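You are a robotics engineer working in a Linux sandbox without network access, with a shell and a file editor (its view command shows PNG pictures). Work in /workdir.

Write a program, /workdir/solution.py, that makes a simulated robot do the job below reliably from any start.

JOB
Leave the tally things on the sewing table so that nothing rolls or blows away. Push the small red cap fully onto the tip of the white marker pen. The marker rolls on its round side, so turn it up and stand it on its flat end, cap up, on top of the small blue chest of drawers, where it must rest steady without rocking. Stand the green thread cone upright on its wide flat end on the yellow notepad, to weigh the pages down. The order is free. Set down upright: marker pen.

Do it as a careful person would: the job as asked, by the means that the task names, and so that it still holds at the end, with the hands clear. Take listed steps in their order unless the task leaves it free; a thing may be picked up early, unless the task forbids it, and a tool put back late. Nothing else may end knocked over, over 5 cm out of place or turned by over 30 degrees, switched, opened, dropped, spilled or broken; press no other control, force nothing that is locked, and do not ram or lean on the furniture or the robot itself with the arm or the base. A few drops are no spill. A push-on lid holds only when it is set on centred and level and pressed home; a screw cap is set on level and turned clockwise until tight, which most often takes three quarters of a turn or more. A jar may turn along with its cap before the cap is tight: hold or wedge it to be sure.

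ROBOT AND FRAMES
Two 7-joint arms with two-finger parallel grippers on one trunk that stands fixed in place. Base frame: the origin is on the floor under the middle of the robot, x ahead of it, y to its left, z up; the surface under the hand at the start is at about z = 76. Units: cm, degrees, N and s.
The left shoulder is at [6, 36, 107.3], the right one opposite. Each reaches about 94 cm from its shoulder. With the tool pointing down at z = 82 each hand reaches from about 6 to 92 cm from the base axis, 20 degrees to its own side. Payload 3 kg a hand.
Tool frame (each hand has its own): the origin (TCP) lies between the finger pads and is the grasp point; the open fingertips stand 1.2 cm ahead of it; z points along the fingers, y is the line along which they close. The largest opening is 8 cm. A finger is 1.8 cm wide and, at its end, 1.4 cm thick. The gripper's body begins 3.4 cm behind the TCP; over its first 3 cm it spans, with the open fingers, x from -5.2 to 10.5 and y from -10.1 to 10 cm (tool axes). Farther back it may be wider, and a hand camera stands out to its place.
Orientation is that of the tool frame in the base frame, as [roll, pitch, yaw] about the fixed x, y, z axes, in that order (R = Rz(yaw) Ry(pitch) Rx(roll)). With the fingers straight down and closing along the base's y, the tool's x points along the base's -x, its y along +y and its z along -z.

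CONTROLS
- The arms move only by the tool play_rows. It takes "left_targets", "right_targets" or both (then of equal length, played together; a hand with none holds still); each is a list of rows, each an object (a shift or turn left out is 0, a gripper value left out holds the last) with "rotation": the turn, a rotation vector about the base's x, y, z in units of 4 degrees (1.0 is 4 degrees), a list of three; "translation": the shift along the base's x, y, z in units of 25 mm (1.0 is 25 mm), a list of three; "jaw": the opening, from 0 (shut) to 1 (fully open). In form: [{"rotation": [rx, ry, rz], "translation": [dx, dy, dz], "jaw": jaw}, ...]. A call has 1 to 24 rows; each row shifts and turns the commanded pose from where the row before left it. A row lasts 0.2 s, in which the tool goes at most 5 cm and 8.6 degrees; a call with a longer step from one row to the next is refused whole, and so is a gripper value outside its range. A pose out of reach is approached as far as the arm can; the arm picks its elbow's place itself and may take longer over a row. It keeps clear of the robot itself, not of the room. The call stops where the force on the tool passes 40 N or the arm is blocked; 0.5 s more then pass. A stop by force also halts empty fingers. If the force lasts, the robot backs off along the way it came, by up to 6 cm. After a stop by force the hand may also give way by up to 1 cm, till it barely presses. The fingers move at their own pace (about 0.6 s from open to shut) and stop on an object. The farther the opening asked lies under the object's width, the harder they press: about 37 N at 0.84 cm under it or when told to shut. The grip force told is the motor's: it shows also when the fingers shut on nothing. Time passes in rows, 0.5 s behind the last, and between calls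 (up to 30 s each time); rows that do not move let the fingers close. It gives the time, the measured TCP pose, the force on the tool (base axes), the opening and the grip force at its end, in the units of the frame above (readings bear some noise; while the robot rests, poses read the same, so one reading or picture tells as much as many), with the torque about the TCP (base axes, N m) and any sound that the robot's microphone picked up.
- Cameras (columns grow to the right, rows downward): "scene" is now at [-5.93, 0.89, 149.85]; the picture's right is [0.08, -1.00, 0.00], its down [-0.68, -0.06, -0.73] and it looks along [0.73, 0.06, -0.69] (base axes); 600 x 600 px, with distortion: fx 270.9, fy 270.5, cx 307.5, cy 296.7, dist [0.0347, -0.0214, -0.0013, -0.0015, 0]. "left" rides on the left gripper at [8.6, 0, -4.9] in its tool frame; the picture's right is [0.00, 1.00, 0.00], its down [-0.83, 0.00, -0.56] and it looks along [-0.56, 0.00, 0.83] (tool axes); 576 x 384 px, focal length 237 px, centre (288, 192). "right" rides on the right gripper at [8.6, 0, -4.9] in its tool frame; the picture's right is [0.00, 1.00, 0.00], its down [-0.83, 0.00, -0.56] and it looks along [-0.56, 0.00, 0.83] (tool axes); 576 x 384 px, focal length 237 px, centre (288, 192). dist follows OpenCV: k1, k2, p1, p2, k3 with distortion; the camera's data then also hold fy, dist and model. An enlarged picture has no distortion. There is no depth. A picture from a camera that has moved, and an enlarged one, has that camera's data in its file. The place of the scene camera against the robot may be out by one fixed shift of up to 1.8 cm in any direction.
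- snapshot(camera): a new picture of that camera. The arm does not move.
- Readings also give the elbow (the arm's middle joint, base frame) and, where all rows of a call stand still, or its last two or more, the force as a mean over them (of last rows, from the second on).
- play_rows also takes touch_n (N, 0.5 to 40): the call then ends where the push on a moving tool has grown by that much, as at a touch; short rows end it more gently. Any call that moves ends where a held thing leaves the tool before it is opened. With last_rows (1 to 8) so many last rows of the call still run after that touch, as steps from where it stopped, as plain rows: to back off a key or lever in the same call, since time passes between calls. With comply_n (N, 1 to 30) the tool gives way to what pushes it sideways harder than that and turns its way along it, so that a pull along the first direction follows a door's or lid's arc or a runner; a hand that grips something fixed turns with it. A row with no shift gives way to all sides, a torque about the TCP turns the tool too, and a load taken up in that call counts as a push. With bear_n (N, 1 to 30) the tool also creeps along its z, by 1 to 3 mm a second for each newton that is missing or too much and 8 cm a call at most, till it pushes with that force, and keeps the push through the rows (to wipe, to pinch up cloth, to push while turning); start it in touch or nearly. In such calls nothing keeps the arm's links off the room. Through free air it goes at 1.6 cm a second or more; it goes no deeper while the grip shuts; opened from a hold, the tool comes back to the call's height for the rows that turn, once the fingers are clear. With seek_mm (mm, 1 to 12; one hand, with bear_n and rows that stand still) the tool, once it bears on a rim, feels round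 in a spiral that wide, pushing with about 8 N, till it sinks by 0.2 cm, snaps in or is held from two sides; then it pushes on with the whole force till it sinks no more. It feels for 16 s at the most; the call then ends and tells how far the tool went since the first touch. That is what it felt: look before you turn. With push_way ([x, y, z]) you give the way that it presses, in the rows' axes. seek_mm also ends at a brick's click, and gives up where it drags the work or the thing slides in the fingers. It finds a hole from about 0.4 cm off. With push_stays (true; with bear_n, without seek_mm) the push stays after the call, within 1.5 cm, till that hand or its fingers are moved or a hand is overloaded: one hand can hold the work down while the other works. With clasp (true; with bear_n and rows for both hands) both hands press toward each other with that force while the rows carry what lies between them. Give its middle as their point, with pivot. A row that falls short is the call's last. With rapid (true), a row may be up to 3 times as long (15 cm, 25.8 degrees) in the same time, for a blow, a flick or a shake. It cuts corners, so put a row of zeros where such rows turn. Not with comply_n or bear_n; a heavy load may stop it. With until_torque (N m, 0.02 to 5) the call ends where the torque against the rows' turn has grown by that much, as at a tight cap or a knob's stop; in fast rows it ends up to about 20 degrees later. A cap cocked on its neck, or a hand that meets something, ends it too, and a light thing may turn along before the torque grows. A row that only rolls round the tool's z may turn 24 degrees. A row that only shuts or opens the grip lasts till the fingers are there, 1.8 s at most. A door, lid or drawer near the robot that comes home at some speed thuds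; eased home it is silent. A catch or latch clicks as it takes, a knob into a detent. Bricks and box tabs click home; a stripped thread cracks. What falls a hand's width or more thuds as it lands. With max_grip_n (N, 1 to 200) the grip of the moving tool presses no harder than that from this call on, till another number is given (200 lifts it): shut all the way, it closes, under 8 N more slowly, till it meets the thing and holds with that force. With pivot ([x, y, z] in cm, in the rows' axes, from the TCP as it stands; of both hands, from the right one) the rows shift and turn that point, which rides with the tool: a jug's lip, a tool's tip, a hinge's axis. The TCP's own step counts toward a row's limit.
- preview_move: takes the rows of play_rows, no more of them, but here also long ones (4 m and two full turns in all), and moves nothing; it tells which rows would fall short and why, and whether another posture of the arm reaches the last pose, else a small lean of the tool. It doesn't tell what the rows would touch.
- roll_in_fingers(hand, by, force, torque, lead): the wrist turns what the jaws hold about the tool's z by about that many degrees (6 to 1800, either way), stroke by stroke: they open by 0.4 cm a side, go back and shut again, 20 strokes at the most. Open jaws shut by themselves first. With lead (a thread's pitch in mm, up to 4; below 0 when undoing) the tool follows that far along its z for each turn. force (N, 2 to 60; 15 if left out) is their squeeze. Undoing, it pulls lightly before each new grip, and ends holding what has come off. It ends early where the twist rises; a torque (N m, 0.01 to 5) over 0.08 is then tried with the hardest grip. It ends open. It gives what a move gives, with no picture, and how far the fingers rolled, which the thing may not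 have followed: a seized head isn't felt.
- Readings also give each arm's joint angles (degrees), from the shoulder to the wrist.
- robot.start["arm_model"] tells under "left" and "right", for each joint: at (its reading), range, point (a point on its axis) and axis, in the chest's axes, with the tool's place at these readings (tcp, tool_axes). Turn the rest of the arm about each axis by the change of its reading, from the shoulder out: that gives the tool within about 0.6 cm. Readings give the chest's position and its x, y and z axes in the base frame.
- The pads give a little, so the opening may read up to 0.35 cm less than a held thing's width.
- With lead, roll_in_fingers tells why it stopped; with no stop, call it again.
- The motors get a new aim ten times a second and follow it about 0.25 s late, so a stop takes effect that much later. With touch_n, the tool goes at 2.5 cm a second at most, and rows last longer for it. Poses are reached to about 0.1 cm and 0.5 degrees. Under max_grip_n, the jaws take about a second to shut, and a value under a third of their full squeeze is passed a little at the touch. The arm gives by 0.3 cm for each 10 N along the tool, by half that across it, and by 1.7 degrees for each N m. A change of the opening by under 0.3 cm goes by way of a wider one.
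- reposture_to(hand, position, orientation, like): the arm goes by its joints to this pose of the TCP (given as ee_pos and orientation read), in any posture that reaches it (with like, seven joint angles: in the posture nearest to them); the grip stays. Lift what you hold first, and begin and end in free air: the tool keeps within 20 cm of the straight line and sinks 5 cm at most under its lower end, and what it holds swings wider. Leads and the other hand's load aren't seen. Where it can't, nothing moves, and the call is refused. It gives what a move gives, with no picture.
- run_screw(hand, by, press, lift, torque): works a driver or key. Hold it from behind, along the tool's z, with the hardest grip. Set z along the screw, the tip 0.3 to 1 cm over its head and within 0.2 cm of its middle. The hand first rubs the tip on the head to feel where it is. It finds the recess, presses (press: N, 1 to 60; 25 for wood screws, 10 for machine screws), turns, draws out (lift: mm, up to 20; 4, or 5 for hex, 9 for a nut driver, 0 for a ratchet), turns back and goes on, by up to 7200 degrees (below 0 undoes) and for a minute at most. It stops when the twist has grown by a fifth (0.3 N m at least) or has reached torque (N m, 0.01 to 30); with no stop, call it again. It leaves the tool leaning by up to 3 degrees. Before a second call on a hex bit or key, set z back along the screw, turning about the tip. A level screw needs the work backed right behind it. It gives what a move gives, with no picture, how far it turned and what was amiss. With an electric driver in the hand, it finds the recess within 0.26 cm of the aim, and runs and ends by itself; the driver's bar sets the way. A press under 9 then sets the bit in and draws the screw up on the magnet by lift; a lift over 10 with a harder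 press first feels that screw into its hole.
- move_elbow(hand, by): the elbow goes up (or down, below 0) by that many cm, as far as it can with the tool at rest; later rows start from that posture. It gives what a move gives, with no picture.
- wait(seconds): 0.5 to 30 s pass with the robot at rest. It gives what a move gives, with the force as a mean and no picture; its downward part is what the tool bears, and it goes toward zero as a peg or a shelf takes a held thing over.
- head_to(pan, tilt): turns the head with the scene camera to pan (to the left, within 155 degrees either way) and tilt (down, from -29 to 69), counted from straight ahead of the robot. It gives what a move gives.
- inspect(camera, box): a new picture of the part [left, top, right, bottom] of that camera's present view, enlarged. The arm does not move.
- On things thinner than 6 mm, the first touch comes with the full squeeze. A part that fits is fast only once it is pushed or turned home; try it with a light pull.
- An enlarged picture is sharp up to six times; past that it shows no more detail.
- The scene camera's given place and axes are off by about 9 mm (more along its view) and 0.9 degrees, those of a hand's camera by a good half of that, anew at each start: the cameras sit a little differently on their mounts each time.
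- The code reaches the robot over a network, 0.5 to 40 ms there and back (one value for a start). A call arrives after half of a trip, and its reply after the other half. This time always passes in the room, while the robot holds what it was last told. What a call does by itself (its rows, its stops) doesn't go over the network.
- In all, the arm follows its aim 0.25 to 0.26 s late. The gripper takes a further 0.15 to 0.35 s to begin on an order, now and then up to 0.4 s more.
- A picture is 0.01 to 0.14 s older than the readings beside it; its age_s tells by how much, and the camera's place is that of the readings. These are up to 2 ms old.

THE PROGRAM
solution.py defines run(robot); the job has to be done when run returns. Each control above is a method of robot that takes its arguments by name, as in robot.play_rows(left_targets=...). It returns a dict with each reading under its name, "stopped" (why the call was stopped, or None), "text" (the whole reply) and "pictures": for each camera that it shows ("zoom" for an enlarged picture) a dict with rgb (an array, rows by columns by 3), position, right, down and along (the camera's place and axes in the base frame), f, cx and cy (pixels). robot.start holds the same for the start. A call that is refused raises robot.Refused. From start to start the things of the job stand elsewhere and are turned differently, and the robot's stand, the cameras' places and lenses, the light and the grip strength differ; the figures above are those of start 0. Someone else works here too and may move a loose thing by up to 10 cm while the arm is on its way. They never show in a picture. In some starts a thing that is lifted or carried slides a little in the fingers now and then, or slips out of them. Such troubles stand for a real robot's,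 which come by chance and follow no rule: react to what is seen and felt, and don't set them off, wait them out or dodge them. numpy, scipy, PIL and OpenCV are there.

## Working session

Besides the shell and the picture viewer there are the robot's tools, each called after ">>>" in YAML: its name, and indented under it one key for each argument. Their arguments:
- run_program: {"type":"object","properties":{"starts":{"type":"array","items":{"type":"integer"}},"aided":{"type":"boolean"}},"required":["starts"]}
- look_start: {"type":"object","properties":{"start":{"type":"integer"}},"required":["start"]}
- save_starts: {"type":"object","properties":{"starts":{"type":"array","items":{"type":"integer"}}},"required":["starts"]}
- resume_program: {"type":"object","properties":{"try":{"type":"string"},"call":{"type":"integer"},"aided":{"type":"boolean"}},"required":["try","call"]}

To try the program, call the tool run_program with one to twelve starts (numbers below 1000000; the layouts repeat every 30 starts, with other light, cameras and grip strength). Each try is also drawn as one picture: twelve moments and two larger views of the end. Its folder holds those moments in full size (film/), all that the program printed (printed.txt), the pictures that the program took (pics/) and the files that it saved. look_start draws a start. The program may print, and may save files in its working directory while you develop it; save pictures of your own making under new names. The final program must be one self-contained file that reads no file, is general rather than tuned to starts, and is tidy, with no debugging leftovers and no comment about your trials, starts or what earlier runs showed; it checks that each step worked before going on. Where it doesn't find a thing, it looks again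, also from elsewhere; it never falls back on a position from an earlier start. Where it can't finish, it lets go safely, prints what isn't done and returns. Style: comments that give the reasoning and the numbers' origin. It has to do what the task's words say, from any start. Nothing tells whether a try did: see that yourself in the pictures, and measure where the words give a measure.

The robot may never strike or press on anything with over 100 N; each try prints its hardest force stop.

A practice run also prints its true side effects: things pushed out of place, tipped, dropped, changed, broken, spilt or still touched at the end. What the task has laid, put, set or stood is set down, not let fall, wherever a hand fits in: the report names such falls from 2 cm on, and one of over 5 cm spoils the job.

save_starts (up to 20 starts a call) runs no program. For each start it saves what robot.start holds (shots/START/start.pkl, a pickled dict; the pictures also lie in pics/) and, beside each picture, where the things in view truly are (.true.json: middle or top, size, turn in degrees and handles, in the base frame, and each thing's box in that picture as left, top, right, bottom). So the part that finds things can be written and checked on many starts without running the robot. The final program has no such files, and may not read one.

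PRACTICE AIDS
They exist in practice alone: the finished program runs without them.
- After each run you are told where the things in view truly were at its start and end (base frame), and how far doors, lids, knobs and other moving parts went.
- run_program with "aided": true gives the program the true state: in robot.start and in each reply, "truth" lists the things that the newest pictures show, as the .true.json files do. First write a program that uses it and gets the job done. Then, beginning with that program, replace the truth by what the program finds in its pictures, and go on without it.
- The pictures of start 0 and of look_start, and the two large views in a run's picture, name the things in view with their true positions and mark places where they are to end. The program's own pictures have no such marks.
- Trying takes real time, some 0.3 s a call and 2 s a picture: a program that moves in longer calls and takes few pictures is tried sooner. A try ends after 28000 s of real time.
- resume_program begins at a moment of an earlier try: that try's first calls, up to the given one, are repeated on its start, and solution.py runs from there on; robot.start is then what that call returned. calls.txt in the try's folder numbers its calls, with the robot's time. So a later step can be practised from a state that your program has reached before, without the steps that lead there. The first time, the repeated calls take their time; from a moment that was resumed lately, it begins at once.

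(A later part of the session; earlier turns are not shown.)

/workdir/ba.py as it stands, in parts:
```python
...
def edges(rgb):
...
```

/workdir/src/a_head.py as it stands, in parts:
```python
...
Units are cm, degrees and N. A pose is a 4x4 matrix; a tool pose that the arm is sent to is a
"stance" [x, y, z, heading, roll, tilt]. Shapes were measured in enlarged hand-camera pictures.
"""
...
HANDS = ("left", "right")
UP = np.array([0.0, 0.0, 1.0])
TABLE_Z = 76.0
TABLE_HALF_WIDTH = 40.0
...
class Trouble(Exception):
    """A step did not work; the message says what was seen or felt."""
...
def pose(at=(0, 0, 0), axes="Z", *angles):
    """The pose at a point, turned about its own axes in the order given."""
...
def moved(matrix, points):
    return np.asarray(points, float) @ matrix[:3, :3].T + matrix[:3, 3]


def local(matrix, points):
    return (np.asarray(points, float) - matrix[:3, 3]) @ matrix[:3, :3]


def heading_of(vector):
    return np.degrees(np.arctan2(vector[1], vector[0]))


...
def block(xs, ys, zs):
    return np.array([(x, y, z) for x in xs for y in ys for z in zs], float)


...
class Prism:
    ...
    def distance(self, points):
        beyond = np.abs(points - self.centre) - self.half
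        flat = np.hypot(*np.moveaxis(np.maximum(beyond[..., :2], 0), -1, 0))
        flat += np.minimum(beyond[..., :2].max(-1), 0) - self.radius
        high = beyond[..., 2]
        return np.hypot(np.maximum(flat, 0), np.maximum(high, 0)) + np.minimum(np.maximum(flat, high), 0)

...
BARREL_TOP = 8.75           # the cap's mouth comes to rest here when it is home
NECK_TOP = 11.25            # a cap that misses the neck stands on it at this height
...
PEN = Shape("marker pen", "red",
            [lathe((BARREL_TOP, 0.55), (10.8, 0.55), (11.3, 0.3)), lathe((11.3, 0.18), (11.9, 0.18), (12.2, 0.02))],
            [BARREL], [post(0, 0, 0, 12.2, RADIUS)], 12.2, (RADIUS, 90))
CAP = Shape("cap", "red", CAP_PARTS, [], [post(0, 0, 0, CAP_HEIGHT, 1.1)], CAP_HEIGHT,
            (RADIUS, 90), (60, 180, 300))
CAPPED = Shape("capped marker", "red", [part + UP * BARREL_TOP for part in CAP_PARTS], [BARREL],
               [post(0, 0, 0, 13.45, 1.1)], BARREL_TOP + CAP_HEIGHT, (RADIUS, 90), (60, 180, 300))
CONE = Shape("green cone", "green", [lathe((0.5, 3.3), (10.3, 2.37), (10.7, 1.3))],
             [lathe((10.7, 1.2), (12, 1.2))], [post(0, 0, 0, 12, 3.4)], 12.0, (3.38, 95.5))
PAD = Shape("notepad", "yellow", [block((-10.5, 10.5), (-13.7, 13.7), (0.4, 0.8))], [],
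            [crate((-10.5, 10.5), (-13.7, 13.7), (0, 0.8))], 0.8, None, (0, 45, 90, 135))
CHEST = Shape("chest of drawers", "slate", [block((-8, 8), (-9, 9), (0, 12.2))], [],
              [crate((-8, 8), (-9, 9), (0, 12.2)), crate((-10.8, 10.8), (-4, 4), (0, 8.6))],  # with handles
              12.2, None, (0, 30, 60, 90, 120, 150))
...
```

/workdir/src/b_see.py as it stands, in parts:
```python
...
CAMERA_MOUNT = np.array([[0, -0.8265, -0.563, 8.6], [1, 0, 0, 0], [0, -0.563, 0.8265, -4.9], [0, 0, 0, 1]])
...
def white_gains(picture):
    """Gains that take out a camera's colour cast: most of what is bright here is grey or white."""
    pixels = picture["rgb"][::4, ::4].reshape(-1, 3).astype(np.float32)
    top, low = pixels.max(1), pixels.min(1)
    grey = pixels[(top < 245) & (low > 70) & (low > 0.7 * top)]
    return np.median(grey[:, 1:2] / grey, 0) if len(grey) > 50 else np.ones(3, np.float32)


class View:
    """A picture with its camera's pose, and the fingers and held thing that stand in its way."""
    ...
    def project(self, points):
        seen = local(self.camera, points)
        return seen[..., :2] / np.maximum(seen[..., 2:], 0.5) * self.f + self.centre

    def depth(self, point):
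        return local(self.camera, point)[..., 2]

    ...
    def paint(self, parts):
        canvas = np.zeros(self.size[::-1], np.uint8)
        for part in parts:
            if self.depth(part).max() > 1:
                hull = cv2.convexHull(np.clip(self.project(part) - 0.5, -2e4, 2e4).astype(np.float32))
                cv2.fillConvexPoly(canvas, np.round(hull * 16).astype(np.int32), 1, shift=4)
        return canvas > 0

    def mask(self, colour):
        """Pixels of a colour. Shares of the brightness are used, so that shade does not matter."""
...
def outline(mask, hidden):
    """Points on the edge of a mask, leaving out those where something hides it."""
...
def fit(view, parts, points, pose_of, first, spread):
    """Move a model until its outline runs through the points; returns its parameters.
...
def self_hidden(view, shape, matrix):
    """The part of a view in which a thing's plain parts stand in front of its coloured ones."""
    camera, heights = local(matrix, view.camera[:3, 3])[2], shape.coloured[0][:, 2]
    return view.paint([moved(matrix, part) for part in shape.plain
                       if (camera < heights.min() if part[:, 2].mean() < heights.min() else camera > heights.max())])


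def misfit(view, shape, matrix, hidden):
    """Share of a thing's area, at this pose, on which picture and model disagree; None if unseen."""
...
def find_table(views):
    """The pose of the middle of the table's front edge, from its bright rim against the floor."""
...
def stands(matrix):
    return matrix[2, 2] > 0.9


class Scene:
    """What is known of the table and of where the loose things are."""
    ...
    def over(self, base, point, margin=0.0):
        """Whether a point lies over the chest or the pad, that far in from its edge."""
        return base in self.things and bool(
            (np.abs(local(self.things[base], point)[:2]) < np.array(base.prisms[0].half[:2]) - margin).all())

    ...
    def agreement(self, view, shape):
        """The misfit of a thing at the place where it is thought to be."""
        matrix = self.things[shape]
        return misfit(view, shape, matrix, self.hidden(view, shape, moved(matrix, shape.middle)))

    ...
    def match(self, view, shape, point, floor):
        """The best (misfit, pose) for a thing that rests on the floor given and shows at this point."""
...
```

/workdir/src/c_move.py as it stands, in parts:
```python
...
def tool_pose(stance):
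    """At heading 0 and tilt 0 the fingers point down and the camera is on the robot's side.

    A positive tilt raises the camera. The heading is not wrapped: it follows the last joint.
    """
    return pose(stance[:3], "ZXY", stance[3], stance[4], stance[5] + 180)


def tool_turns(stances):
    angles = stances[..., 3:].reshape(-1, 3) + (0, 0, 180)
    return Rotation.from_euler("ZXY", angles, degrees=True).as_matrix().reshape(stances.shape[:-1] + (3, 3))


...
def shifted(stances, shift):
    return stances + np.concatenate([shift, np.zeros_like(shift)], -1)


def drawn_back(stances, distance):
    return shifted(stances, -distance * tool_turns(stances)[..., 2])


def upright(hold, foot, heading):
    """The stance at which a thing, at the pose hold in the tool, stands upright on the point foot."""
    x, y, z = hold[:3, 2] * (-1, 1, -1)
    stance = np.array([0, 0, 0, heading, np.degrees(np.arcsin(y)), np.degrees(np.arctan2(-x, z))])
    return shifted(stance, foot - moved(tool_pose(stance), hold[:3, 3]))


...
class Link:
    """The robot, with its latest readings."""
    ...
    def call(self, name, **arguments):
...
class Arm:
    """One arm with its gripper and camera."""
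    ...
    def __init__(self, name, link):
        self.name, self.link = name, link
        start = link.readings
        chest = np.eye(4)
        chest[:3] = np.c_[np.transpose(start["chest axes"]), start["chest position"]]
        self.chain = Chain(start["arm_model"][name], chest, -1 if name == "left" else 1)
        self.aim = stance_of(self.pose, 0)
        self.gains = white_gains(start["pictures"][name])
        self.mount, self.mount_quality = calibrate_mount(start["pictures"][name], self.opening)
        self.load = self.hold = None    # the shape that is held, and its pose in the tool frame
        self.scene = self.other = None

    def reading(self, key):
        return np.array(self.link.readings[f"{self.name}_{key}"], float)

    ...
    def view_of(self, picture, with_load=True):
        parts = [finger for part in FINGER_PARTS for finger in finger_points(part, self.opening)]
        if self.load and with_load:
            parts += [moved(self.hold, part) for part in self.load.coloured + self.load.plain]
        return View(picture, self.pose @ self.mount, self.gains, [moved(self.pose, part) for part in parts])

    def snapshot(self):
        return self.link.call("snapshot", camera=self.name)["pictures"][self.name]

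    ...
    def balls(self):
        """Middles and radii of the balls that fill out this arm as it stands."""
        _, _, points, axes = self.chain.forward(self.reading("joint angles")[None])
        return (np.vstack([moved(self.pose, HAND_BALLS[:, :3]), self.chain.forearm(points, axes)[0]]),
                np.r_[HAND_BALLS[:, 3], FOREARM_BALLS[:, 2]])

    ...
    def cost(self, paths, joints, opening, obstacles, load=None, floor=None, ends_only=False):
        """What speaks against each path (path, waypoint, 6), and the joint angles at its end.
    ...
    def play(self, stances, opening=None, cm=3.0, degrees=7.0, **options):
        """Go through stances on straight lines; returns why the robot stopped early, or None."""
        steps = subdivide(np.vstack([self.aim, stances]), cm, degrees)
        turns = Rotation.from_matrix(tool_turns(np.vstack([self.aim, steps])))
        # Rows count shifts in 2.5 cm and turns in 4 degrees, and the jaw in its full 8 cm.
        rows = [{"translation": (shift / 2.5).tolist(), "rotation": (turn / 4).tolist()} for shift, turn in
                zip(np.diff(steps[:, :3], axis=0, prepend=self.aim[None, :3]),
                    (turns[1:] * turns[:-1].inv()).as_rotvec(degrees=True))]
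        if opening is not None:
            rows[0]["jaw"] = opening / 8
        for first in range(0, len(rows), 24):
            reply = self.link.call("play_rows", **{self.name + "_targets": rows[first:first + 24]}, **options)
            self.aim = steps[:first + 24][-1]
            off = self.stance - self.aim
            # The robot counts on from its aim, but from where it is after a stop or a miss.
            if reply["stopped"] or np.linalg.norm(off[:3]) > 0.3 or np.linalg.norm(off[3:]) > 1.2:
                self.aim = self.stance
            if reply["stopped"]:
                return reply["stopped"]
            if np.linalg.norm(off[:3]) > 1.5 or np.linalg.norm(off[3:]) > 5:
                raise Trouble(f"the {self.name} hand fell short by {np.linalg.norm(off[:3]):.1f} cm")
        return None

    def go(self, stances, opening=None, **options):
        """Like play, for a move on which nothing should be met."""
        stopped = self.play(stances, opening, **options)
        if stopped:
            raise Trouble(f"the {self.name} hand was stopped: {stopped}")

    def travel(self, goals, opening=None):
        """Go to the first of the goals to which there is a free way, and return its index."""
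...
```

```bash
cd /workdir; cat > src/d_job.py <<'EOF'
# ----------------------------------------------------------------------------------- the job

GOOD_FIT = 0.33             # misfit; a right match leaves under 0.2, a wrong one mostly over 0.5
HOVER = 7.0                 # this far back from a grip the thing is in the middle of the picture
LIFT = 2.5                  # a carried thing keeps this far over what it will be set on
HEADINGS = np.arange(-240, 241, 15)
TILTS = (-45, -35, -25, -12, 0, 15, 30, 45, 60, 75)
HOOK_LEAN = 22.0            # leaning so, the cap's low rim passes the neck's top before its high rim lands
# Height on the axis at which a thing is gripped when it stands and when it lies, its width there,
# and the opening with which the fingers come to it. The cone and cap are taken high, to keep the
# gripper's body off their tops; the pen far enough up for the level hand to clear the table.
GRIPS = {CONE: (9.2, 8.5, 5.0, 8.0), PEN: (7.0, 5.8, 1.8, 4.5), CAP: (3.3, 3.2, 1.8, 4.5), CAPPED: (12.05, 6.5, 1.8, 4.5)}


def all_points(shape, matrix):
    return moved(matrix, np.vstack(shape.coloured + shape.plain))


def surroundings(shape, matrix, margin):
    """Points round the coloured parts of a thing, for a picture of it."""
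    return (moved(matrix, np.vstack(shape.coloured))[:, None] + block(*[(-margin, margin)] * 3)).reshape(-1, 3)


class Job:
    def __init__(self, robot):
        self.link = Link(robot)
        self.arms = [Arm(name, self.link) for name in HANDS]
        self.scene = None
        self.loose = [CHEST, CONE, PAD, CAP, PEN]       # large things first: they hide the small ones

    # Finding things

    def scene_view(self, picture):
        camera = np.eye(4)
        camera[:3] = np.c_[picture["right"], picture["down"], picture["along"], picture["position"]]
        return View(picture, camera, white_gains(picture))

    def survey(self):
        pictures = self.link.robot.start["pictures"]
        hand_views = [arm.view_of(pictures[arm.name]) for arm in self.arms]
        views = hand_views + [self.scene_view(pictures["scene"])]
        table = find_table(views)
        for pan in (0, 45, -45, 90, -90):
            if table is None:
                self.link.call("head_to", pan=pan, tilt=45)
                views.append(self.scene_view(self.link.call("snapshot", camera="scene")["pictures"]["scene"]))
                table = find_table(views)
        if table is None:
            raise Trouble("the table was not found")
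        self.scene = Scene(table)
        for arm, other in zip(self.arms, self.arms[::-1]):
            arm.scene, arm.other = self.scene, other
        for arm, view in zip(self.arms, hand_views):
            self.look(arm, view)

    def look(self, arm, view=None):
        """Bring what is known of the loose things up to date with what a hand's camera shows."""
        scene, things = self.scene, self.scene.things
        view = view or arm.view_of(arm.snapshot())
        close_ups = {}

        def explains(shape, point):
            gap = view.project(moved(things[shape], shape.middle)) - view.project(point)
            return np.linalg.norm(gap) * view.depth(point) / view.f < 1.5

        def close_up(point):
            pixel = tuple(view.project(point).round())
            if pixel not in close_ups:
                close_ups[pixel] = arm.view_of(arm.close_up(point + block(*[(-2.8, 2.8)] * 3)))
            return close_ups[pixel]

        for shape in self.loose:
            if shape is arm.load:
                continue
            known = scene.agreement(view, shape) if shape in things else None
            patches = scene.patches(view, shape)
            if shape.colour != "red":
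                results = [scene.match(view, shape, *patch) for patch in patches]
            elif shape in things and (known is None or any(explains(shape, point) for point, _ in patches)):
                continue
            else:   # a few pixels wide in the whole picture, so each patch that may be it is enlarged
                results = [scene.match(close_up(point), shape, point, floor) for point, floor in patches
                           if not any(other.colour == "red" and explains(other, point) for other in things)]
            error, matrix = min(results, key=lambda result: result[0], default=(np.inf, None))
            to_beat = GOOD_FIT if shape not in things else 0.12 if known is None else min(known - 0.02, GOOD_FIT)
            if error < to_beat:
                things[shape] = matrix
            elif known is not None and known > 0.7:
                del things[shape]

    def focus(self, arm, shape, picture=None):
        """Measure a thing from close by, where it is thought to be; forget it if it is not there."""
        matrix = self.scene.things.get(shape)
        if matrix is None:
            return False
        view = arm.view_of(picture or arm.close_up(surroundings(shape, matrix, 1.0)))
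        point = moved(matrix, shape.middle)
        error, matrix = self.scene.match(view, shape, point, self.scene.floor(point))
        if error < GOOD_FIT:
            self.scene.things[shape] = matrix
        else:
            del self.scene.things[shape]
        return error < GOOD_FIT

    def nearest_arms(self, point):
        return sorted(self.arms, key=lambda arm: np.linalg.norm(arm.chain.points[0] - point))

    def peer(self, point, side=0):
        """Look at a point from above, from a height at which the hand clears all loose things."""
        facing = heading_of(self.scene.table[:3, 0]) + side
        stances = np.array([(0, 0, 0, facing + turn, 0, tilt) for tilt in (15, 0, 30, -15) for turn in (0, -25, 25, -50, 50)], float)
        for stance in stances:
            camera = tool_pose(stance) @ CAMERA_MOUNT
            sight = camera[:3, :3] @ (0, -0.1, 1)       # a little above the picture's middle, off the fingers
            stance[:3] = point + sight * (TABLE_Z + 27 + camera[2, 3] - point[2]) / sight[2] - camera[:3, 3]
        for arm in self.nearest_arms(point):
            costs = arm.cost(np.stack([np.tile(arm.aim, (len(stances), 1)), stances], 1), arm.reading("joint angles"),
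                             8, self.scene.obstacles(), ends_only=True)[0] + np.arange(len(stances)) / 5
            if np.isfinite(costs).any():
                arm.travel(stances[np.argsort(costs)[:min(np.isfinite(costs).sum(), 4)]], 8.0)
                self.look(arm)
                return

    def need(self, shape):
        """The pose of a thing, after a search over the table if it is not known."""
        for side in (0, -70, 70):
            for x, y in ((14, 22), (14, -24), (32, 22), (34, -24), (14, 4), (48, -20)):
                if shape not in self.scene.things:
                    try:
                        self.peer(moved(self.scene.table, (x, y, 0)), side)
                    except Trouble as trouble:
                        print(f"While looking for the {shape.name}: {trouble}.")
        if shape not in self.scene.things:
            raise Trouble(f"the {shape.name} was not found")
        return self.scene.things[shape]

    def check_hold(self, arm, picture=None):
        """Make sure that the load is still held, and measure how it now sits in the fingers."""
        shape, hold = arm.load, arm.hold
        if arm.opening < GRIPS[shape][2] - 0.9:
            raise Trouble(f"the {shape.name} is not in the fingers")
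        view = arm.view_of(picture or arm.close_up(surroundings(shape, arm.pose @ hold, 0.7)), with_load=False)
        hidden = view.paint(view.in_hand)
        near = view.paint([surroundings(shape, arm.pose @ hold, 0.9)])
        points = outline(view.mask(shape.colour), hidden | ~near | self_hidden(view, shape, arm.pose @ hold))
        tool = arm.pose

        def pose_of(x):
            return tool @ pose(x[:3], "YXZ", *x[3:6]) @ hold @ pose((0, 0, 0), "Z", x[6])

        results = []
        for spin in (0, -50, 50) if len(shape.spins) > 1 else (0,):
            # Flat pads let a thing slide along them and turn about the line of the grip, but hardly otherwise.
            if len(points) >= 10:
                matrix = pose_of(fit(view, shape.coloured, points, pose_of, (0, 0, 0, 0, 0, 0, spin),
                                     (0.4, 0.15, 0.4, 4, 1, 1, 30)))
                results.append((misfit(view, shape, matrix, hidden) or np.inf, matrix))
        error, matrix = min(results, key=lambda result: result[0], default=(np.inf, None))
        if error > GOOD_FIT:
            raise Trouble(f"the {shape.name} does not show in the fingers as it should")
        arm.hold = np.linalg.inv(tool) @ matrix

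    # Choosing grips and places

    def grips(self, shape, matrix):
        """Stances from which a thing can be gripped, and what speaks against each."""
        standing, lying, _, _ = GRIPS[shape]
        if stands(matrix):
            point = moved(matrix, UP * standing)
            angles = [(heading, tilt) for heading in HEADINGS for tilt in TILTS]
        else:
            point = moved(matrix, UP * lying)
            point[2] = max(point[2], self.scene.floor(point) + 1.5)     # the fingertips reach 1.4 lower
            along = heading_of(matrix[:3, 2])
            angles = [(along + turn, tilt) for turn in (-540, -180, 180, 540) for tilt in (-5, -12, -18)]
            angles += [(along + turn, tilt) for turn in (-360, 0, 360) for tilt in (20, 30)]
        stances = np.array([(*point, heading, 0, tilt) for heading, tilt in angles if abs(heading) < 260])
        turns = tool_turns(stances)
        costs = np.where(((all_points(shape, matrix) - point) @ turns[..., 2].T).min(0) > -3.1, 0, np.inf)
        if shape in (CAP, CAPPED) and stands(matrix):
            # The clip stays off the pads if it points within 35 degrees of the way along them.
            costs += 12 * (np.abs(turns[..., 1] @ matrix[:3, 0]) > 0.5)
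        return stances, costs

    def reach(self, arm, origins, joints, stances, shape, floor, hook=False):
        """The cost of working at each of some stances, coming from origins, and the joints there."""
        obstacles = self.scene.obstacles(skip=(shape, CHEST) if floor > TABLE_Z + 5 else (shape, PEN) if hook else (shape,))
        away = drawn_back(stances, 1 if hook else HOVER)
        costs, joints = arm.cost(np.stack([np.broadcast_to(origins, away.shape), away], 1), joints,
                                 GRIPS[shape][3], obstacles, floor=floor, ends_only=True)
        free = np.isfinite(costs)
        if free.any():
            more, joints[free] = arm.cost(np.stack([away, stances], 1)[free], joints[free], GRIPS[shape][3],
                                          obstacles, floor=floor)
            costs[free] += more
        return costs, joints

    def places(self, arm, origin, joints, shape, hold, spots):
        """Stances that stand a held thing on one of spots [(foot, cost)], best first, with cost and joints."""
        stances = np.array([upright(hold, np.zeros(3), heading) for heading in HEADINGS])
        stances = np.vstack([shifted(stances, np.tile(foot, (len(stances), 1))) for foot, _ in spots])
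        foot = spots[0][0]
        hook = shape is CAP and PEN in self.scene.things and np.linalg.norm(foot - self.neck_top()) < 3
        costs, joints = self.reach(arm, origin, joints, stances, shape, TABLE_Z if hook else foot[2], hook)
        costs += np.repeat([cost for _, cost in spots], len(HEADINGS))
        order = np.argsort(costs)[:np.isfinite(costs).sum()]
        return stances[order], costs[order], joints[order]

    def plan(self, arm, shape, stages):
        """Grips, best first, with which a thing can be stood at a spot of each stage in turn.

        A stage is (spots, height of the thing's origin over the spot).
        """
        matrix = self.scene.things[shape]
        stances, costs = self.grips(shape, matrix)
        floor = self.scene.floor(moved(matrix, shape.middle))
        more, joints = self.reach(arm, arm.aim, arm.reading("joint angles"), stances, shape, floor)
        costs += more
        totals = np.full(len(stances), np.inf)
        # Where a thing can be put depends on the tilt of the grip, so the best grip of each is followed up.
        for tilt in np.unique(stances[:, 5]):
            alike = stances[:, 5] == tilt
            best = np.argmin(np.where(alike, costs, np.inf))
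            origin, posture, onward = stances[best], joints[best], 0 if alike[best] else np.inf
            for spots, rise in stages:
                if np.isfinite(costs[best] + onward):
                    hold = np.linalg.inv(tool_pose(stances[best])) @ matrix @ pose(-UP * rise)
                    ends, end_costs, end_joints = self.places(arm, origin, posture, shape, hold, spots)
                    onward += end_costs[0] if len(ends) else np.inf
                    origin, posture = (ends[0], end_joints[0]) if len(ends) else (None, None)
            totals[alike] = costs[alike] + onward
        return stances[np.argsort(totals)[:min(np.isfinite(totals).sum(), 6)]]

    def spots_on(self, base):
        """The middle of the chest or pad, and places round it that are still well in from the edges."""
        matrix, (half_x, half_y, _) = self.need(base), base.prisms[0].half
        offsets = [(x * (half_x - 6), y * (half_y - 6)) for x in (0, -1, 1) for y in (0, -1, 1)]
        return [(moved(matrix, (x, y, base.height)), 2.5 * np.hypot(x, y)) for x, y in offsets]

    def free_spots(self, shape):
        """Places on the table where the pen can stand and be capped."""
        grid = np.array([(x, y, 0) for x in range(5, 35, 2) for y in range(-35, 36, 2)], float)
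        feet = moved(self.scene.table, grid)
        room = np.min([prism.distance(local(matrix, feet + 5 * UP))
                       for matrix, prisms in self.scene.obstacles(skip=(shape,)) for prism in prisms], 0)
        edge = np.minimum(grid[:, 0], TABLE_HALF_WIDTH - np.abs(grid[:, 1]))
        costs = 50 * np.exp(-room / 3) + 60 * np.exp(-edge / 3)
        costs += np.linalg.norm(feet - self.scene.things[CHEST][:3, 3], axis=1) / 6 if CHEST in self.scene.things else 0
        if CAP in self.scene.things:    # the hand that takes the cap is 20 cm wide
            costs += 10 * np.exp((12 - np.linalg.norm(feet - moved(self.scene.things[CAP], CAP.middle), axis=1)) / 2)
        spots = []
        for index in np.argsort(costs):
            foot = feet[index]
            if room[index] > 3 and not self.scene.over(PAD, foot, -3) and len(spots) < 10 and all(
                    np.linalg.norm(foot - other) > 3.5 for other, _ in spots):
                spots.append((foot, costs[index]))
        return spots

    def neck_top(self):
        return moved(self.scene.things[PEN], UP * NECK_TOP)

    # Taking and setting down

    def take(self, shape, stages):
        """Pick a thing up in a grip that suits the stages that stages() names; returns the arm."""
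        _, _, width, opening = GRIPS[shape]
        arrived = None
        for _ in range(5):
            point = moved(self.need(shape), shape.middle)
            onward = stages()
            for arm in self.nearest_arms(point):
                grips = self.plan(arm, shape, onward)
                if len(grips):
                    break
            else:
                raise Trouble(f"no hand can take the {shape.name} where it has to go")
            near = [grip for grip in grips if arm is arrived and np.linalg.norm(grip[3:] - arm.aim[3:]) < 8
                    and np.linalg.norm((drawn_back(grip, HOVER) - arm.aim)[:3]) < 2]
            if near:
                break
            arm.travel(drawn_back(grips, HOVER), opening)
            self.look(arm)
            arrived = arm if self.focus(arm, shape) else None
        else:
            raise Trouble(f"the {shape.name} was never where the last look had shown it")

        grip = near[0]
        hover = drawn_back(grip, HOVER)
        arm.go([hover])
        if arm.play([grip], cm=0.5, touch_n=4) and np.linalg.norm((arm.aim - grip)[:3]) > 0.4:
            arm.play([hover])
            raise Trouble(f"the fingers touched something on their way to the {shape.name}")
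        before = self.scene.things[shape]
        if not self.focus(arm, shape) or np.linalg.norm(moved(self.scene.things[shape], shape.middle) - moved(before, shape.middle)) > 0.7:
            arm.play([hover])
            raise Trouble(f"the {shape.name} was no longer between the fingers")
        arm.grip(0)
        matrix = self.scene.things.pop(shape)
        if abs(arm.opening - width) > 0.7:
            arm.grip(opening)
            arm.play([hover])
            raise Trouble(f"the fingers shut to {arm.opening:.1f} cm, which is not the {shape.name}'s width")
        # The fingers have pushed the thing to their middle, and its axis into the plane between them.
        hold = np.linalg.inv(arm.pose) @ matrix
        askew = Rotation.align_vectors([hold[:3, 2] * (1, 0, 1)], [hold[:3, 2]])[0].as_matrix()
        on_axis = moved(hold, UP * (-hold[:3, 3] @ hold[:3, 2]))
        hold[:3, :3], hold[:3, 3] = askew @ hold[:3, :3], askew @ (hold[:3, 3] - on_axis) + on_axis * (1, 0, 1)
        arm.load, arm.hold = shape, hold
        arm.go([shifted(arm.aim, UP * LIFT)], cm=1.0)
        self.check_hold(arm)
        return arm

    def bring(self, arm, spots, height):
        """Carry the load to that height over the best of the spots; returns the spot."""
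        stances = self.places(arm, arm.aim, arm.reading("joint angles"), arm.load, arm.hold, spots)[0][:8]
        if not len(stances):
            raise Trouble(f"the {arm.name} hand cannot bring the {arm.load.name} to its place")
        chosen = stances[arm.travel([shifted(stance, UP * height) for stance in stances])]
        return moved(tool_pose(chosen), arm.hold[:3, 3])

    def set_down(self, arm, spots):
        """Stand the load upright on one of the spots that spots() names, let go and draw back."""
        shape = arm.load
        for _ in range(4):
            foot = self.bring(arm, spots(), LIFT)
            self.check_hold(arm)
            self.look(arm)
            if min(np.linalg.norm(foot - other) for other, _ in spots()) < 1.5:
                break
        else:
            raise Trouble(f"the place for the {shape.name} kept changing")
        heading = arm.aim[3]
        arm.go([upright(arm.hold, foot + UP * 1.0, heading)], cm=1.0, degrees=3)
        if not arm.play([upright(arm.hold, foot - UP * 1.2, heading)], cm=0.15, touch_n=2):
            raise Trouble(f"the {shape.name} met no surface where it was to stand")
        self.let_go(arm)
        self.look(arm)
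        if not self.focus(arm, shape) or not stands(self.scene.things[shape]):
            raise Trouble(f"the {shape.name} does not stand where it was set down")

    def let_go(self, arm):
        shape = arm.load
        self.scene.things[shape] = arm.pose @ arm.hold
        arm.load = arm.hold = None
        arm.grip(GRIPS[shape][3])
        arm.go([drawn_back(arm.aim, HOVER)], cm=1.0)

    # Capping

    def line_up(self, arm):
        """Hold the cap over the pen, and measure both in one picture, so that camera errors cancel."""
        for _ in range(4):
            if not stands(self.need(PEN)):
                raise Trouble("the pen is no longer standing")
            top = self.bring(arm, [(self.neck_top(), 0)], 3.0)
            self.look(arm)
            if PEN in self.scene.things:
                picture = arm.close_up(np.vstack([surroundings(PEN, self.scene.things[PEN], 0.5),
                                                  surroundings(CAP, arm.pose @ arm.hold, 0.3)]))
                self.check_hold(arm, picture)
                if self.focus(arm, PEN, picture) and np.linalg.norm(self.neck_top() - top) < 1.0:
                    return
        raise Trouble("the cap could not be lined up with the pen")

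    def slip_on(self, arm):
        """Get the cap's mouth 1 cm down over the neck; returns whether it went.

        The bore is only some 0.3 mm wider than the neck. If a straight try lands on the neck, the
        cap is leaned, its low rim is hooked round the neck, and it is straightened as it sinks.
        """
        top, heading = self.neck_top(), arm.aim[3]

        def at(rise, aside=0.0, lean=0.0):
            stance = upright(arm.hold, np.zeros(3), heading) + (0, 0, 0, 0, 0, lean)
            mouth = top + moved(pose((0, 0, 0), "Z", heading), (aside, 0, rise))
            return shifted(stance, mouth - moved(tool_pose(stance), arm.hold[:3, 3]))

        def feel(*stances):
            return arm.play(stances, cm=0.15, degrees=3, touch_n=3)

        def mouth_height():
            return moved(arm.pose, arm.hold[:3, 3])[2] - top[2]

        arm.go([at(3.0), at(1.6)], cm=0.7)
        if not feel(at(-1.0)):
            return True
        if mouth_height() < 0.55:    # higher up it stands on the nib, too far off for the hook
            top[2] += mouth_height()
            ways = np.array([[at(0.55), at(0.5, 0.25 * side, HOOK_LEAN * side)] for side in (1, -1)])
            costs = arm.cost(ways, arm.reading("joint angles"), arm.opening, self.scene.obstacles(skip=(PEN,)))[0]
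            side = (1, -1)[np.argmin(costs)]
            lean = HOOK_LEAN * side
            arm.go([at(0.55)])
            if np.isfinite(costs.min()):
                feel(at(0.5, 0.25 * side, lean), at(0.1, 0.25 * side, lean), at(0, -0.3 * side, lean),
                     at(-0.25, -0.3 * side), at(-1.0))
            if mouth_height() < -0.8:
                return True
        arm.go([shifted(arm.aim, UP * 0.6), at(1.6), at(3.0)], cm=0.5, degrees=4)
        return False

    def press_home(self, arm):
        """Push the cap down until it snaps, with the table bearing the pen."""
        foot = self.scene.things[PEN][2, 3]
        for force in (22, 32):
            reply = self.link.call("play_rows", **{arm.name + "_targets": [{}] * 24}, bear_n=force, push_way=[0, 0, -1])
            arm.aim = arm.stance
            print(reply["text"])
            if "snap" in reply["text"]:
                return
        raise Trouble("the cap did not snap home")

    def cap_pen(self):
        """Cap the standing pen and carry it by its cap on to the chest."""
        arm = self.take(CAP, lambda: [([(self.neck_top(), 0)], 0), (self.spots_on(CHEST), BARREL_TOP)])
        for _ in range(5):
            self.line_up(arm)
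            if self.slip_on(arm):
                break
        else:
            raise Trouble("the cap would not go over the pen's neck")
        self.press_home(arm)
        del self.scene.things[PEN]
        self.loose = [CHEST, CONE, PAD, CAPPED]
        arm.load, arm.hold = CAPPED, arm.hold @ pose(-UP * BARREL_TOP)
        arm.go([shifted(arm.aim, UP * LIFT)], cm=1.0)
        self.check_hold(arm)
        self.set_down(arm, lambda: self.spots_on(CHEST))

    # The two errands

    def stands_on(self, shape, base):
        matrix = self.need(shape)
        self.need(base)
        return (stands(matrix) and self.scene.over(base, matrix[:3, 3], 3.5)
                and abs(matrix[2, 3] - TABLE_Z - base.height) < 1)

    def transfer(self, shape, spots):
        self.set_down(self.take(shape, lambda: [(spots(), 0)]), spots)

    def cone_step(self):
        """Do the next thing for the cone; returns True if nothing was left to do."""
        if self.stands_on(CONE, PAD):
            return True
        self.transfer(CONE, lambda: self.spots_on(PAD))
        return False

    def marker_step(self):
        """Do the next thing for the marker; returns True if nothing was left to do."""
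        if CAPPED in self.loose:
            if self.stands_on(CAPPED, CHEST):
                return True
            self.transfer(CAPPED, lambda: self.spots_on(CHEST))
        else:
            self.need(CAP)
            self.need(CHEST)
            if stands(self.need(PEN)):
                self.cap_pen()
            else:
                self.transfer(PEN, lambda: self.free_spots(PEN))
        return False

    def recover(self):
        """After trouble: put down what is still held, and forget where a lost thing was."""
        for arm in self.arms:
            if arm.load and arm.opening < GRIPS[arm.load][2] - 0.9:
                arm.load = arm.hold = None
                arm.grip(8.0)
                self.look(arm)
            elif arm.load:
                shape = arm.load
                self.set_down(arm, lambda: self.free_spots(shape))

    def park(self, arm):
        """Draw a hand back over the table's front edge on its own side, clear of everything."""
        shoulder, facing = arm.chain.points[0], heading_of(self.scene.table[:3, 0])
        arm.travel([np.r_[moved(pose(shoulder * (1, 1, 0), "Z", facing), (ahead, 0, 108)), facing, 0, 0]
                    for ahead in (42, 50, 35)], 8.0)

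    def run(self):
        self.survey()
        undone = []
        for step, text in ((self.cone_step, "the cone does not stand on the notepad"),
                           (self.marker_step, "the marker does not stand capped on the chest")):
            for _ in range(8):
                try:
                    if step():
                        break
                except Trouble as trouble:
                    print(f"Trying again: {trouble}.")
                    self.recover()
            else:
                undone.append(text)
            for arm in self.arms:
                self.park(arm)
        return undone


def run(robot):
    undone = Job(robot).run()
    print("Not done: " + "; ".join(undone) + "." if undone else "Done.")
EOF
cat > src/z_dev.py <<'EOF'


# ======================= DEV HOOKS
import pickle, time, traceback
np.set_printoptions(precision=2, suppress=True, linewidth=200)
_N = {PEN: 'marker pen', CAP: 'marker cap', CHEST: 'small parts chest', CONE: 'green thread cone', PAD: 'tally pad', CAPPED: 'marker pen'}
_LOG = []; _T = {}; _S = {'depth': 0, 'n': 0, 'link': None}
_call = Link.call
def _tcall(self, name, **k):
    r = _call(self, name, **k); _S['n'] += 1; _S['link'] = self
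    for t in r.get('truth') or []: _T[t['name']] = dict(t, when=r.get('time'))
    _LOG.append((name, k, r))
    if r.get('stopped') or 'heard' in r['text'] or 'out of reach' in r['text']:
        print('      #%d' % _S['n'], 'STOP', r.get('stopped'), [l for l in r['text'].split('\n') if 'heard' in l or 'out of reach' in l])
    return r
Link.call = _tcall
def _err(shape, M):
    t = _T.get(_N[shape])
    if M is None or t is None: return 'n/a'
    c = moved(M, UP * (6.1 if shape is CAPPED else shape.height / 2) + (np.array([.17, 0, 0]) if shape is CAP else 0))
    return f"err {c - t['centre']} tilt {np.degrees(np.arccos(np.clip(M[2,2],-1,1))):.1f}/{t['tilt']} at {t['centre']}"
def _wrap(cls, name, after=None):
    f = getattr(cls, name)
    def g(self, *a, **k):
        t0 = time.process_time(); _S['depth'] += 1
        try: r = f(self, *a, **k)
        finally: _S['depth'] -= 1
        print('  ' * _S['depth'] + f"#{_S['n']} {name} {time.process_time() - t0:.1f}s", after(self, r, *a, **k) if after else '')
        return r
    setattr(cls, name, g)
def _hold(arm):
    H = arm.hold; a = H[:3, 2]; s = -H[:3, 3] @ a
    return f"along {s:.2f} off {moved(H, UP * s)} ang {np.degrees(np.arctan2(a[0], -a[2])):.1f} {np.degrees(np.arcsin(a[1])):.1f} clipy {H[1,0]:.2f} open {arm.opening}"
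_wrap(Job, 'look', lambda s, r, arm, view=None: arm.name + ' ' + ' | '.join(f"{sh.name[:5]} {_err(sh, M).split(' tilt')[0]}{'' if stands(M) else 'L'}" for sh, M in s.scene.things.items()))
_wrap(Job, 'focus', lambda s, r, arm, shape, p=None: f"{shape.name} {r} {_err(shape, s.scene.things.get(shape))}")
_wrap(Job, 'check_hold', lambda s, r, arm, p=None: f"{arm.load.name} {_hold(arm)} {_err(arm.load, arm.pose @ arm.hold)}")
_wrap(Job, 'plan', lambda s, r, arm, shape, st: f"{arm.name} {shape.name} {[tuple(np.round(g[[3,5]]).astype(int).tolist()) for g in r]}")
_wrap(Job, 'slip_on', lambda s, r, arm: f"{r} pen {_T.get('marker pen',{}).get('centre')} {_T.get('marker pen',{}).get('tilt')} cap {_T.get('marker cap',{}).get('centre')}")
_wrap(Arm, 'travel', lambda s, r, *a: f"{s.name} #{r} {s.aim} q {np.round(s.reading('joint angles')).astype(int)} t={s.link.readings['time']}")
for _n in ('take', 'set_down', 'press_home', 'peer', 'recover'): _wrap(Job, _n)
_run = run
def run(robot):
    for t in robot.start.get('truth') or []: _T[t['name']] = t
    try: _run(robot)
    except Exception: traceback.print_exc(file=__import__('sys').stdout)
    finally: pickle.dump((robot.start, _LOG), open('log.pkl', 'wb'))
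EOF
cat > build.sh <<'EOF'
#!/bin/bash
cd /workdir
if [ "$1" = final ]; then cat src/a_head.py src/b_see.py src/c_move.py src/d_job.py > solution.py
else cat src/a_head.py src/b_see.py src/c_move.py src/d_job.py src/z_dev.py $1 > solution.py; fi
python3 -c "import ast;ast.parse(open('solution.py').read())"
EOF
chmod +x build.sh; ./build.sh; python3 -c "
import pickle
d=pickle.load(open('shots/0/start.pkl','rb')); print(d.keys()); print({k:v for k,v in d['pictures']['scene'].items() if k!='rgb'}); print({k:v for k,v in d['pictures']['left'].items() if k!='rgb'})
import solution"
```

```text
dict_keys(['stopped', 'text', 'time', 'left_ee_pos', 'left_orientation', 'left_force', 'left_wrist_torque', 'left_opening', 'left_grip_force', 'left_joint angles', 'left_elbow', 'right_ee_pos', 'right_orientation', 'right_force', 'right_wrist_torque', 'right_opening', 'right_grip_force', 'right_joint angles', 'right_elbow', 'chest position', 'chest axes', 'head pan, tilt', 'pictures', 'arm_model'])
{'position': array([ -5.93,   0.89, 149.85]), 'right': array([ 0.0846, -0.9964,  0.    ]), 'down': array([-0.6827, -0.058 , -0.7284]), 'along': array([ 0.7257,  0.0616, -0.6852]), 'f': 270.9, 'cx': 307.5, 'cy': 296.7, 'fy': 270.5, 'dist': array([ 0.0347, -0.0214, -0.0013, -0.0015,  0.    ]), 'model': 'radial', 'age_s': 0.054}
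{'position': array([ 45.77,  30.99, 109.21]), 'right': array([2.e-04, 1.e+00, 4.e-04]), 'down': array([ 8.259e-01, -3.000e-04,  5.637e-01]), 'along': array([ 5.637e-01,  3.000e-04, -8.259e-01]), 'f': 236.8, 'cx': 288.0, 'cy': 192.0, 'age_s': 0.054}
```

>>> run_program:
  starts: [0]
  aided: true

```text
start 0: the program ran to its end; ended at 42 s after 25 calls; force stops 0; side effects: none; picture: runs/013_start0/film.png
truly, at the start (base frame, cm): marker pen middle [61.9, 25.9, 76.9], turned 124.0 degrees; small parts chest middle [79.3, 28.1, 82.1], turned -99.0 degrees; green thread cone middle [54.9, -26.2, 82.0], turned -90.0 degrees; tally pad middle [77.0, -28.2, 76.4], turned 179.0 degrees; red thread cone middle [73.5, -9.0, 89.0], turned 180.0 degrees; marker cap middle [58.0, 14.8, 78.3], turned 180.0 degrees; upper parts drawer middle [79.2, 27.3, 83.7], slid to 0.0 (shut 0.0, open 11.0); lower parts drawer middle [79.2, 27.3, 77.9], slid to 0.0 (shut 0.0, open 11.0); handwheel middle [88.3, 14.5, 96.2], turned to 0.0 degrees (shut 0.0, open 360.0); stitch length dial middle [96.5, 20.6, 92.8], turned to -15.0 degrees (shut -105.0, open 105.0)
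truly, at the end (base frame, cm): marker pen middle [61.9, 25.9, 76.9], turned 124.0 degrees; small parts chest middle [79.3, 28.1, 82.1], turned -99.0 degrees; green thread cone middle [77.3, -27.6, 82.8], turned -150.0 degrees; tally pad middle [77.0, -28.2, 76.4], turned 179.0 degrees; marker cap middle [58.0, 14.8, 78.3], turned 180.0 degrees; upper parts drawer middle [79.2, 27.3, 83.7], slid to 0.0 (shut 0.0, open 11.0); red thread cone middle [73.5, -9.0, 89.0], turned 180.0 degrees; lower parts drawer middle [79.2, 27.3, 77.9], slid to 0.0 (shut 0.0, open 11.0)
truly, parts that move: upper parts drawer slides from 0 (shut) to 110 (open) mm: 0 at the start, 0 to 0 on the way, 0 at the end; lower parts drawer slides from 0 (shut) to 110 (open) mm: 0 at the start, 0 to 0 on the way, 0 at the end; handwheel turns from 0 (shut) to 360 (open) degrees: 0 at the start, 0 to 0 on the way, 0 at the end; stitch length dial turns from -105 (shut) to 105 (open) degrees: -15 at the start, -15 to -15 on the way, -15 at the end
 62] t=23.6
  #14 check_hold 0.1s green cone along 9.01 off [0.12 0.02 0.12] ang 45.5 0.0 clipy 0.73 open 5.31 err [0.04 0.14 0.13] tilt 0.2/1 at [77.2, -27.7, 85.2]
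  #15 look 0.1s right chest err [0.1  0.03 0.  ] | cap err [-0.2   0.13  0.05] | marke err [-0.12 -0.08  0.  ]L | notep err [0.26 0.69 0.  ]
      #17 STOP stopped in row 8 (right hand): the force on the tool changed by as much as was asked; the commanded pose now lies on the row's line, as far along as the tool got []
  #20 look 0.2s right chest err [0.1  0.03 0.  ] | cap err [-0.2   0.13  0.05] | marke err [-0.12 -0.08  0.  ]L | notep err [-0.16  0.95  0.  ] | green err [-0.02  0.01  0.  ]
  #21 focus 0.1s green cone True err [-0.06  0.02  0.  ] tilt 0.0/0 at [77.3, -27.6, 82.8]
#21 set_down 0.8s 
#22 travel 0.0s left #0 [ 47.98  35.61 108.    -0.5    0.     0.  ] q [  0 -23   0 141   0  61   0] t=32.0
#23 travel 0.1s right #0 [ 47.95 -36.39 108.    -0.5    0.     0.  ] q [  3 -22  -3 141  -2  62   1] t=37.5
  #23 plan 0.2s left marker pen []
  #23 plan 0.2s right marker pen []
Trying again: no hand can take the marker pen where it has to go.
#23 recover 0.0s 
  #23 plan 0.2s left marker pen []
  #23 plan 0.2s right marker pen []
Trying again: no hand can take the marker pen where it has to go.
#23 recover 0.0s 
  #23 plan 0.2s left marker pen []
  #23 plan 0.2s right marker pen []
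Trying again: no hand can take the marker pen where it has to go.
#23 recover 0.0s 
  #23 plan 0.2s left marker pen []
  #23 plan 0.2s right marker pen []
Trying again: no hand can take the marker pen where it has to go.
#23 recover 0.0s 
  #23 plan 0.2s left marker pen []
  #23 plan 0.2s right marker pen []
Trying again: no hand can take the marker pen where it has to go.
#23 recover 0.0s 
  #23 plan 0.2s left marker pen []
  #23 plan 0.2s right marker pen []
Trying again: no hand can take the marker pen where it has to go.
#23 recover 0.0s 
  #23 plan 0.2s left marker pen []
  #23 plan 0.2s right marker pen []
Trying again: no hand can take the marker pen where it has to go.
#23 recover 0.0s 
  #23 plan 0.2s left marker pen []
  #23 plan 0.2s right marker pen []
Trying again: no hand can take the marker pen where it has to go.
#23 recover 0.0s 
#24 travel 0.0s left #0 [ 47.98  35.61 108.    -0.5    0.     0.  ] q [  0 -23   0 141   0  62   0] t=40.9
#25 travel 0.0s right #0 [ 47.95 -36.39 108.    -0.5    0.     0.  ] q [  3 -22  -3 141  -2  62   2] t=41.7
Not done: the marker does not stand capped on the chest.
```

```bash
cd /workdir; cat > rp.py <<'EOF'
"""Replay a logged run against the current sources (as far as the calls agree)."""
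import pickle,sys,numpy as np
class End(BaseException): pass
class Fake:
    class Refused(Exception): pass
    def __init__(s,d,upto=None):
        s.start,s.log=pickle.load(open(d+'/log.pkl','rb')); s.i=0; s.upto=upto or len(s.log)
    def __getattr__(s,name):
        def f(**k):
            if s.i>=s.upto: raise End()
            n,kk,r=s.log[s.i]
            if n!=name: print('DIVERGED at',s.i,n,name); raise End()
            s.i+=1; return r
        return f
def load(dev=False):
    g={'__name__':'sol'}
    import types; m=types.ModuleType('sol'); sys.modules['sol']=m
    exec(compile(''.join(open('src/'+f).read() for f in ['a_head.py','b_see.py','c_move.py','d_job.py']+['z_dev.py']*dev),'solution.py','exec'),m.__dict__)
    return m
def job_at(d,upto,dev=False):
    m=load(dev); r=Fake(d,upto); j=m.Job(r)
    try: j.run()
    except End: pass
    return m,j
EOF
cat > t1.py <<'EOF'
from rp import *
np.set_printoptions(precision=1,suppress=True,linewidth=200)
m,j=job_at('runs/013_start0',23); globals().update({k:v for k,v in m.__dict__.items() if not k.startswith('__')})
arm=j.arms[0]; M=j.scene.things[PEN]
st,c=j.grips(PEN,M); print(np.c_[st,c])
c2,q=j.reach(arm,arm.aim,arm.reading('joint angles'),st,PEN,76.); print(np.c_[c2,q])
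print(j.free_spots(PEN))
hold=np.linalg.inv(tool_pose(st[4]))@M
print(upright(hold,np.array([58,26,76.]),-180))
print(j.places(arm,st[4],q[4],PEN,hold,j.free_spots(PEN)))
EOF
python3 t1.py; head -30 runs/013_start0/printed.txt
```

```text
Trying again: no hand can take the marker pen where it has to go.
Trying again: no hand can take the marker pen where it has to go.
Trying again: no hand can take the marker pen where it has to go.
Trying again: no hand can take the marker pen where it has to go.
Trying again: no hand can take the marker pen where it has to go.
Trying again: no hand can take the marker pen where it has to go.
Trying again: no hand can take the marker pen where it has to go.
Trying again: no hand can take the marker pen where it has to go.
[[  62.    26.    77.5   34.6    0.    -5.     0. ]
 [  62.    26.    77.5   34.6    0.   -12.     0. ]
 [  62.    26.    77.5   34.6    0.   -18.     0. ]
 [  62.    26.    77.5 -145.4    0.    20.     0. ]
 [  62.    26.    77.5 -145.4    0.    30.     0. ]
 [  62.    26.    77.5  214.6    0.    20.     0. ]
 [  62.    26.    77.5  214.6    0.    30.     0. ]]
[[  inf   0.1 -22.8   0.4 141.1   0.3  61.6  -0.3]
 [  inf   8.5  21.5   2.2 130.  -25.6  22.   68.4]
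 [  inf   9.8  21.1   0.8 131.4 -42.4  19.4  84.4]
 [ 39.3  13.2  32.7  -5.5 124.9 -54.   13.2 -84.6]
 [ 33.5  14.2  32.9  -5.4 122.8 -82.8  17.8 -56.3]
 [  inf  36.2  22.6 -24.  134.  -27.1  13.5 255.3]
 [  inf  76.3  40.1 -51.6 137.3  31.7   4.4 218.6]]
[(array([76.8,  7.6, 76. ]), np.float64(5.460572092731212)), (array([72.8,  7.6, 76. ]), np.float64(6.115052521294656)), (array([78.8,  3.6, 76. ]), np.float64(6.666882488862469)), (array([74.8,  3.6, 76. ]), np.float64(7.715050580799725)), (array([84.7, -0.5, 76. ]), np.float64(8.055266790403248)), (array([70.8,  3.6, 76. ]), np.float64(8.379118144925089)), (array([84.7, -4.5, 76. ]), np.float64(9.560020274066506)), (array([74.9, 11.6, 76. ]), np.float64(9.82432409522266)), (array([80.8,  9.5, 76. ]), np.float64(9.918589066093864)), (array([66.8,  3.7, 76. ]), np.float64(9.994302317056363))]
[  58.6   26.    81.8 -180.     0.   -60. ]
(array([], shape=(0, 6), dtype=float64), array([], dtype=float64), array([], shape=(0, 7), dtype=float64))
#3 look 1.9s left chest err [0.1  0.03 0.  ] | cap err [-0.2   0.13  0.05] | marke err [-0.12 -0.08  0.  ]L
#3 look 0.3s right chest err [0.1  0.03 0.  ] | cap err [-0.2   0.13  0.05] | marke err [-0.12 -0.08  0.  ]L | green err [ 0.08 -0.1   0.  ] | notep err [0.26 0.69 0.  ]
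solution.py:681: RuntimeWarning: overflow encountered in exp
  crowding = 30 * np.exp(-room / 1.2) + 30 * np.exp(-margin[:, checked] / 8) + 6 * straight[:, checked]
  #3 plan 2.5s right green cone [(-45, 45), (-30, 30), (-60, 45), (-30, 45), (-45, 30), (-60, 60)]
  #4 travel 0.1s right #0 [ 58.48 -29.8   90.15 -45.     0.    45.  ] q [ -2  29  -2 105  29  84  28] t=10.6
  #5 look 0.2s right chest err [0.1  0.03 0.  ] | cap err [-0.2   0.13  0.05] | marke err [-0.12 -0.08  0.  ]L | green err [-0.05 -0.06  0.  ] | notep err [0.26 0.69 0.  ]
  #6 focus 0.1s green cone True err [-0.08 -0.08  0.  ] tilt 0.0/0 at [54.9, -26.2, 82.0]
  #6 plan 2.5s right green cone [(-45, 45), (-60, 60), (-60, 45), (-30, 45), (-45, 60), (-75, 60)]
  #9 focus 0.2s green cone True err [-0.06  0.11  0.  ] tilt 0.0/0 at [54.9, -26.2, 82.0]
  #12 check_hold 0.0s green cone along 8.99 off [0.14 0.03 0.14] ang 45.4 0.2 clipy 0.73 open 5.31 err [-0.07  0.11  0.2 ] tilt 0.4/0 at [54.8, -26.3, 84.6]
#12 take 5.7s 
  #13 travel 0.1s right #0 [  77.18  -27.69   88.29 -105.      0.18   45.39] q [-1 40 -1 93 61 53 62] t=23.6
  #14 check_hold 0.1s green cone along 9.01 off [0.12 0.02 0.12] ang 45.5 0.0 clipy 0.73 open 5.31 err [0.04 0.14 0.13] tilt 0.2/1 at [77.2, -27.7, 85.2]
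  #15 look 0.1s right chest err [0.1  0.03 0.  ] | cap err [-0.2   0.13  0.05] | marke err [-0.12 -0.08  0.  ]L | notep err [0.26 0.69 0.  ]
      #17 STOP stopped in row 8 (right hand): the force on the tool changed by as much as was asked; the commanded pose now lies on the row's line, as far along as the tool got []
  #20 look 0.2s right chest err [0.1  0.03 0.  ] | cap err [-0.2   0.13  0.05] | marke err [-0.12 -0.08  0.  ]L | notep err [-0.16  0.95  0.  ] | green err [-0.02  0.01  0.  ]
  #21 focus 0.1s green cone True err [-0.06  0.02  0.  ] tilt 0.0/0 at [77.3, -27.6, 82.8]
#21 set_down 0.8s 
#22 travel 0.0s left #0 [ 47.98  35.61 108.    -0.5    0.     0.  ] q [  0 -23   0 141   0  61   0] t=32.0
#23 travel 0.1s right #0 [ 47.95 -36.39 108.    -0.5    0.     0.  ] q [  3 -22  -3 141  -2  62   1] t=37.5
  #23 plan 0.2s left marker pen []
  #23 plan 0.2s right marker pen []
Trying again: no hand can take the marker pen where it has to go.
#23 recover 0.0s 
  #23 plan 0.2s left marker pen []
  #23 plan 0.2s right marker pen []
Trying again: no hand can take the marker pen where it has to go.
#23 recover 0.0s 
  #23 plan 0.2s left marker pen []solution.py:681: RuntimeWarning: overflow encountered in exp
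  crowding = 30 * np.exp(-room / 1.2) + 30 * np.exp(-margin[:, checked] / 8) + 6 * straight[:, checked]
```

```bash
cd /workdir; cat > src/x_hand.py <<'EOF'

def _run(robot):
    j=Job(robot); j.survey(); L,R=j.arms
    print(R.mount[:3,3])
    R.go([[40,-22,112,0,0,0],[36,-16,112,90,0,-50]])
    for s in ([38,20,102,0,0,0],[38,20,102,-45,0,0],[38,20,102,-90,0,0],[38,20,102,90,0,0],[38,16,112,-90,0,-70],[38,16,112,90,0,70]):
        if s[3]==90: L.go([[38,20,105,0,0,0]])
        L.go([s]); p=R.close_up(moved(L.pose,block((-7,12),(-11,11),(-16,2))))
EOF
./build.sh src/x_hand.py
```

```text
(no output)
```

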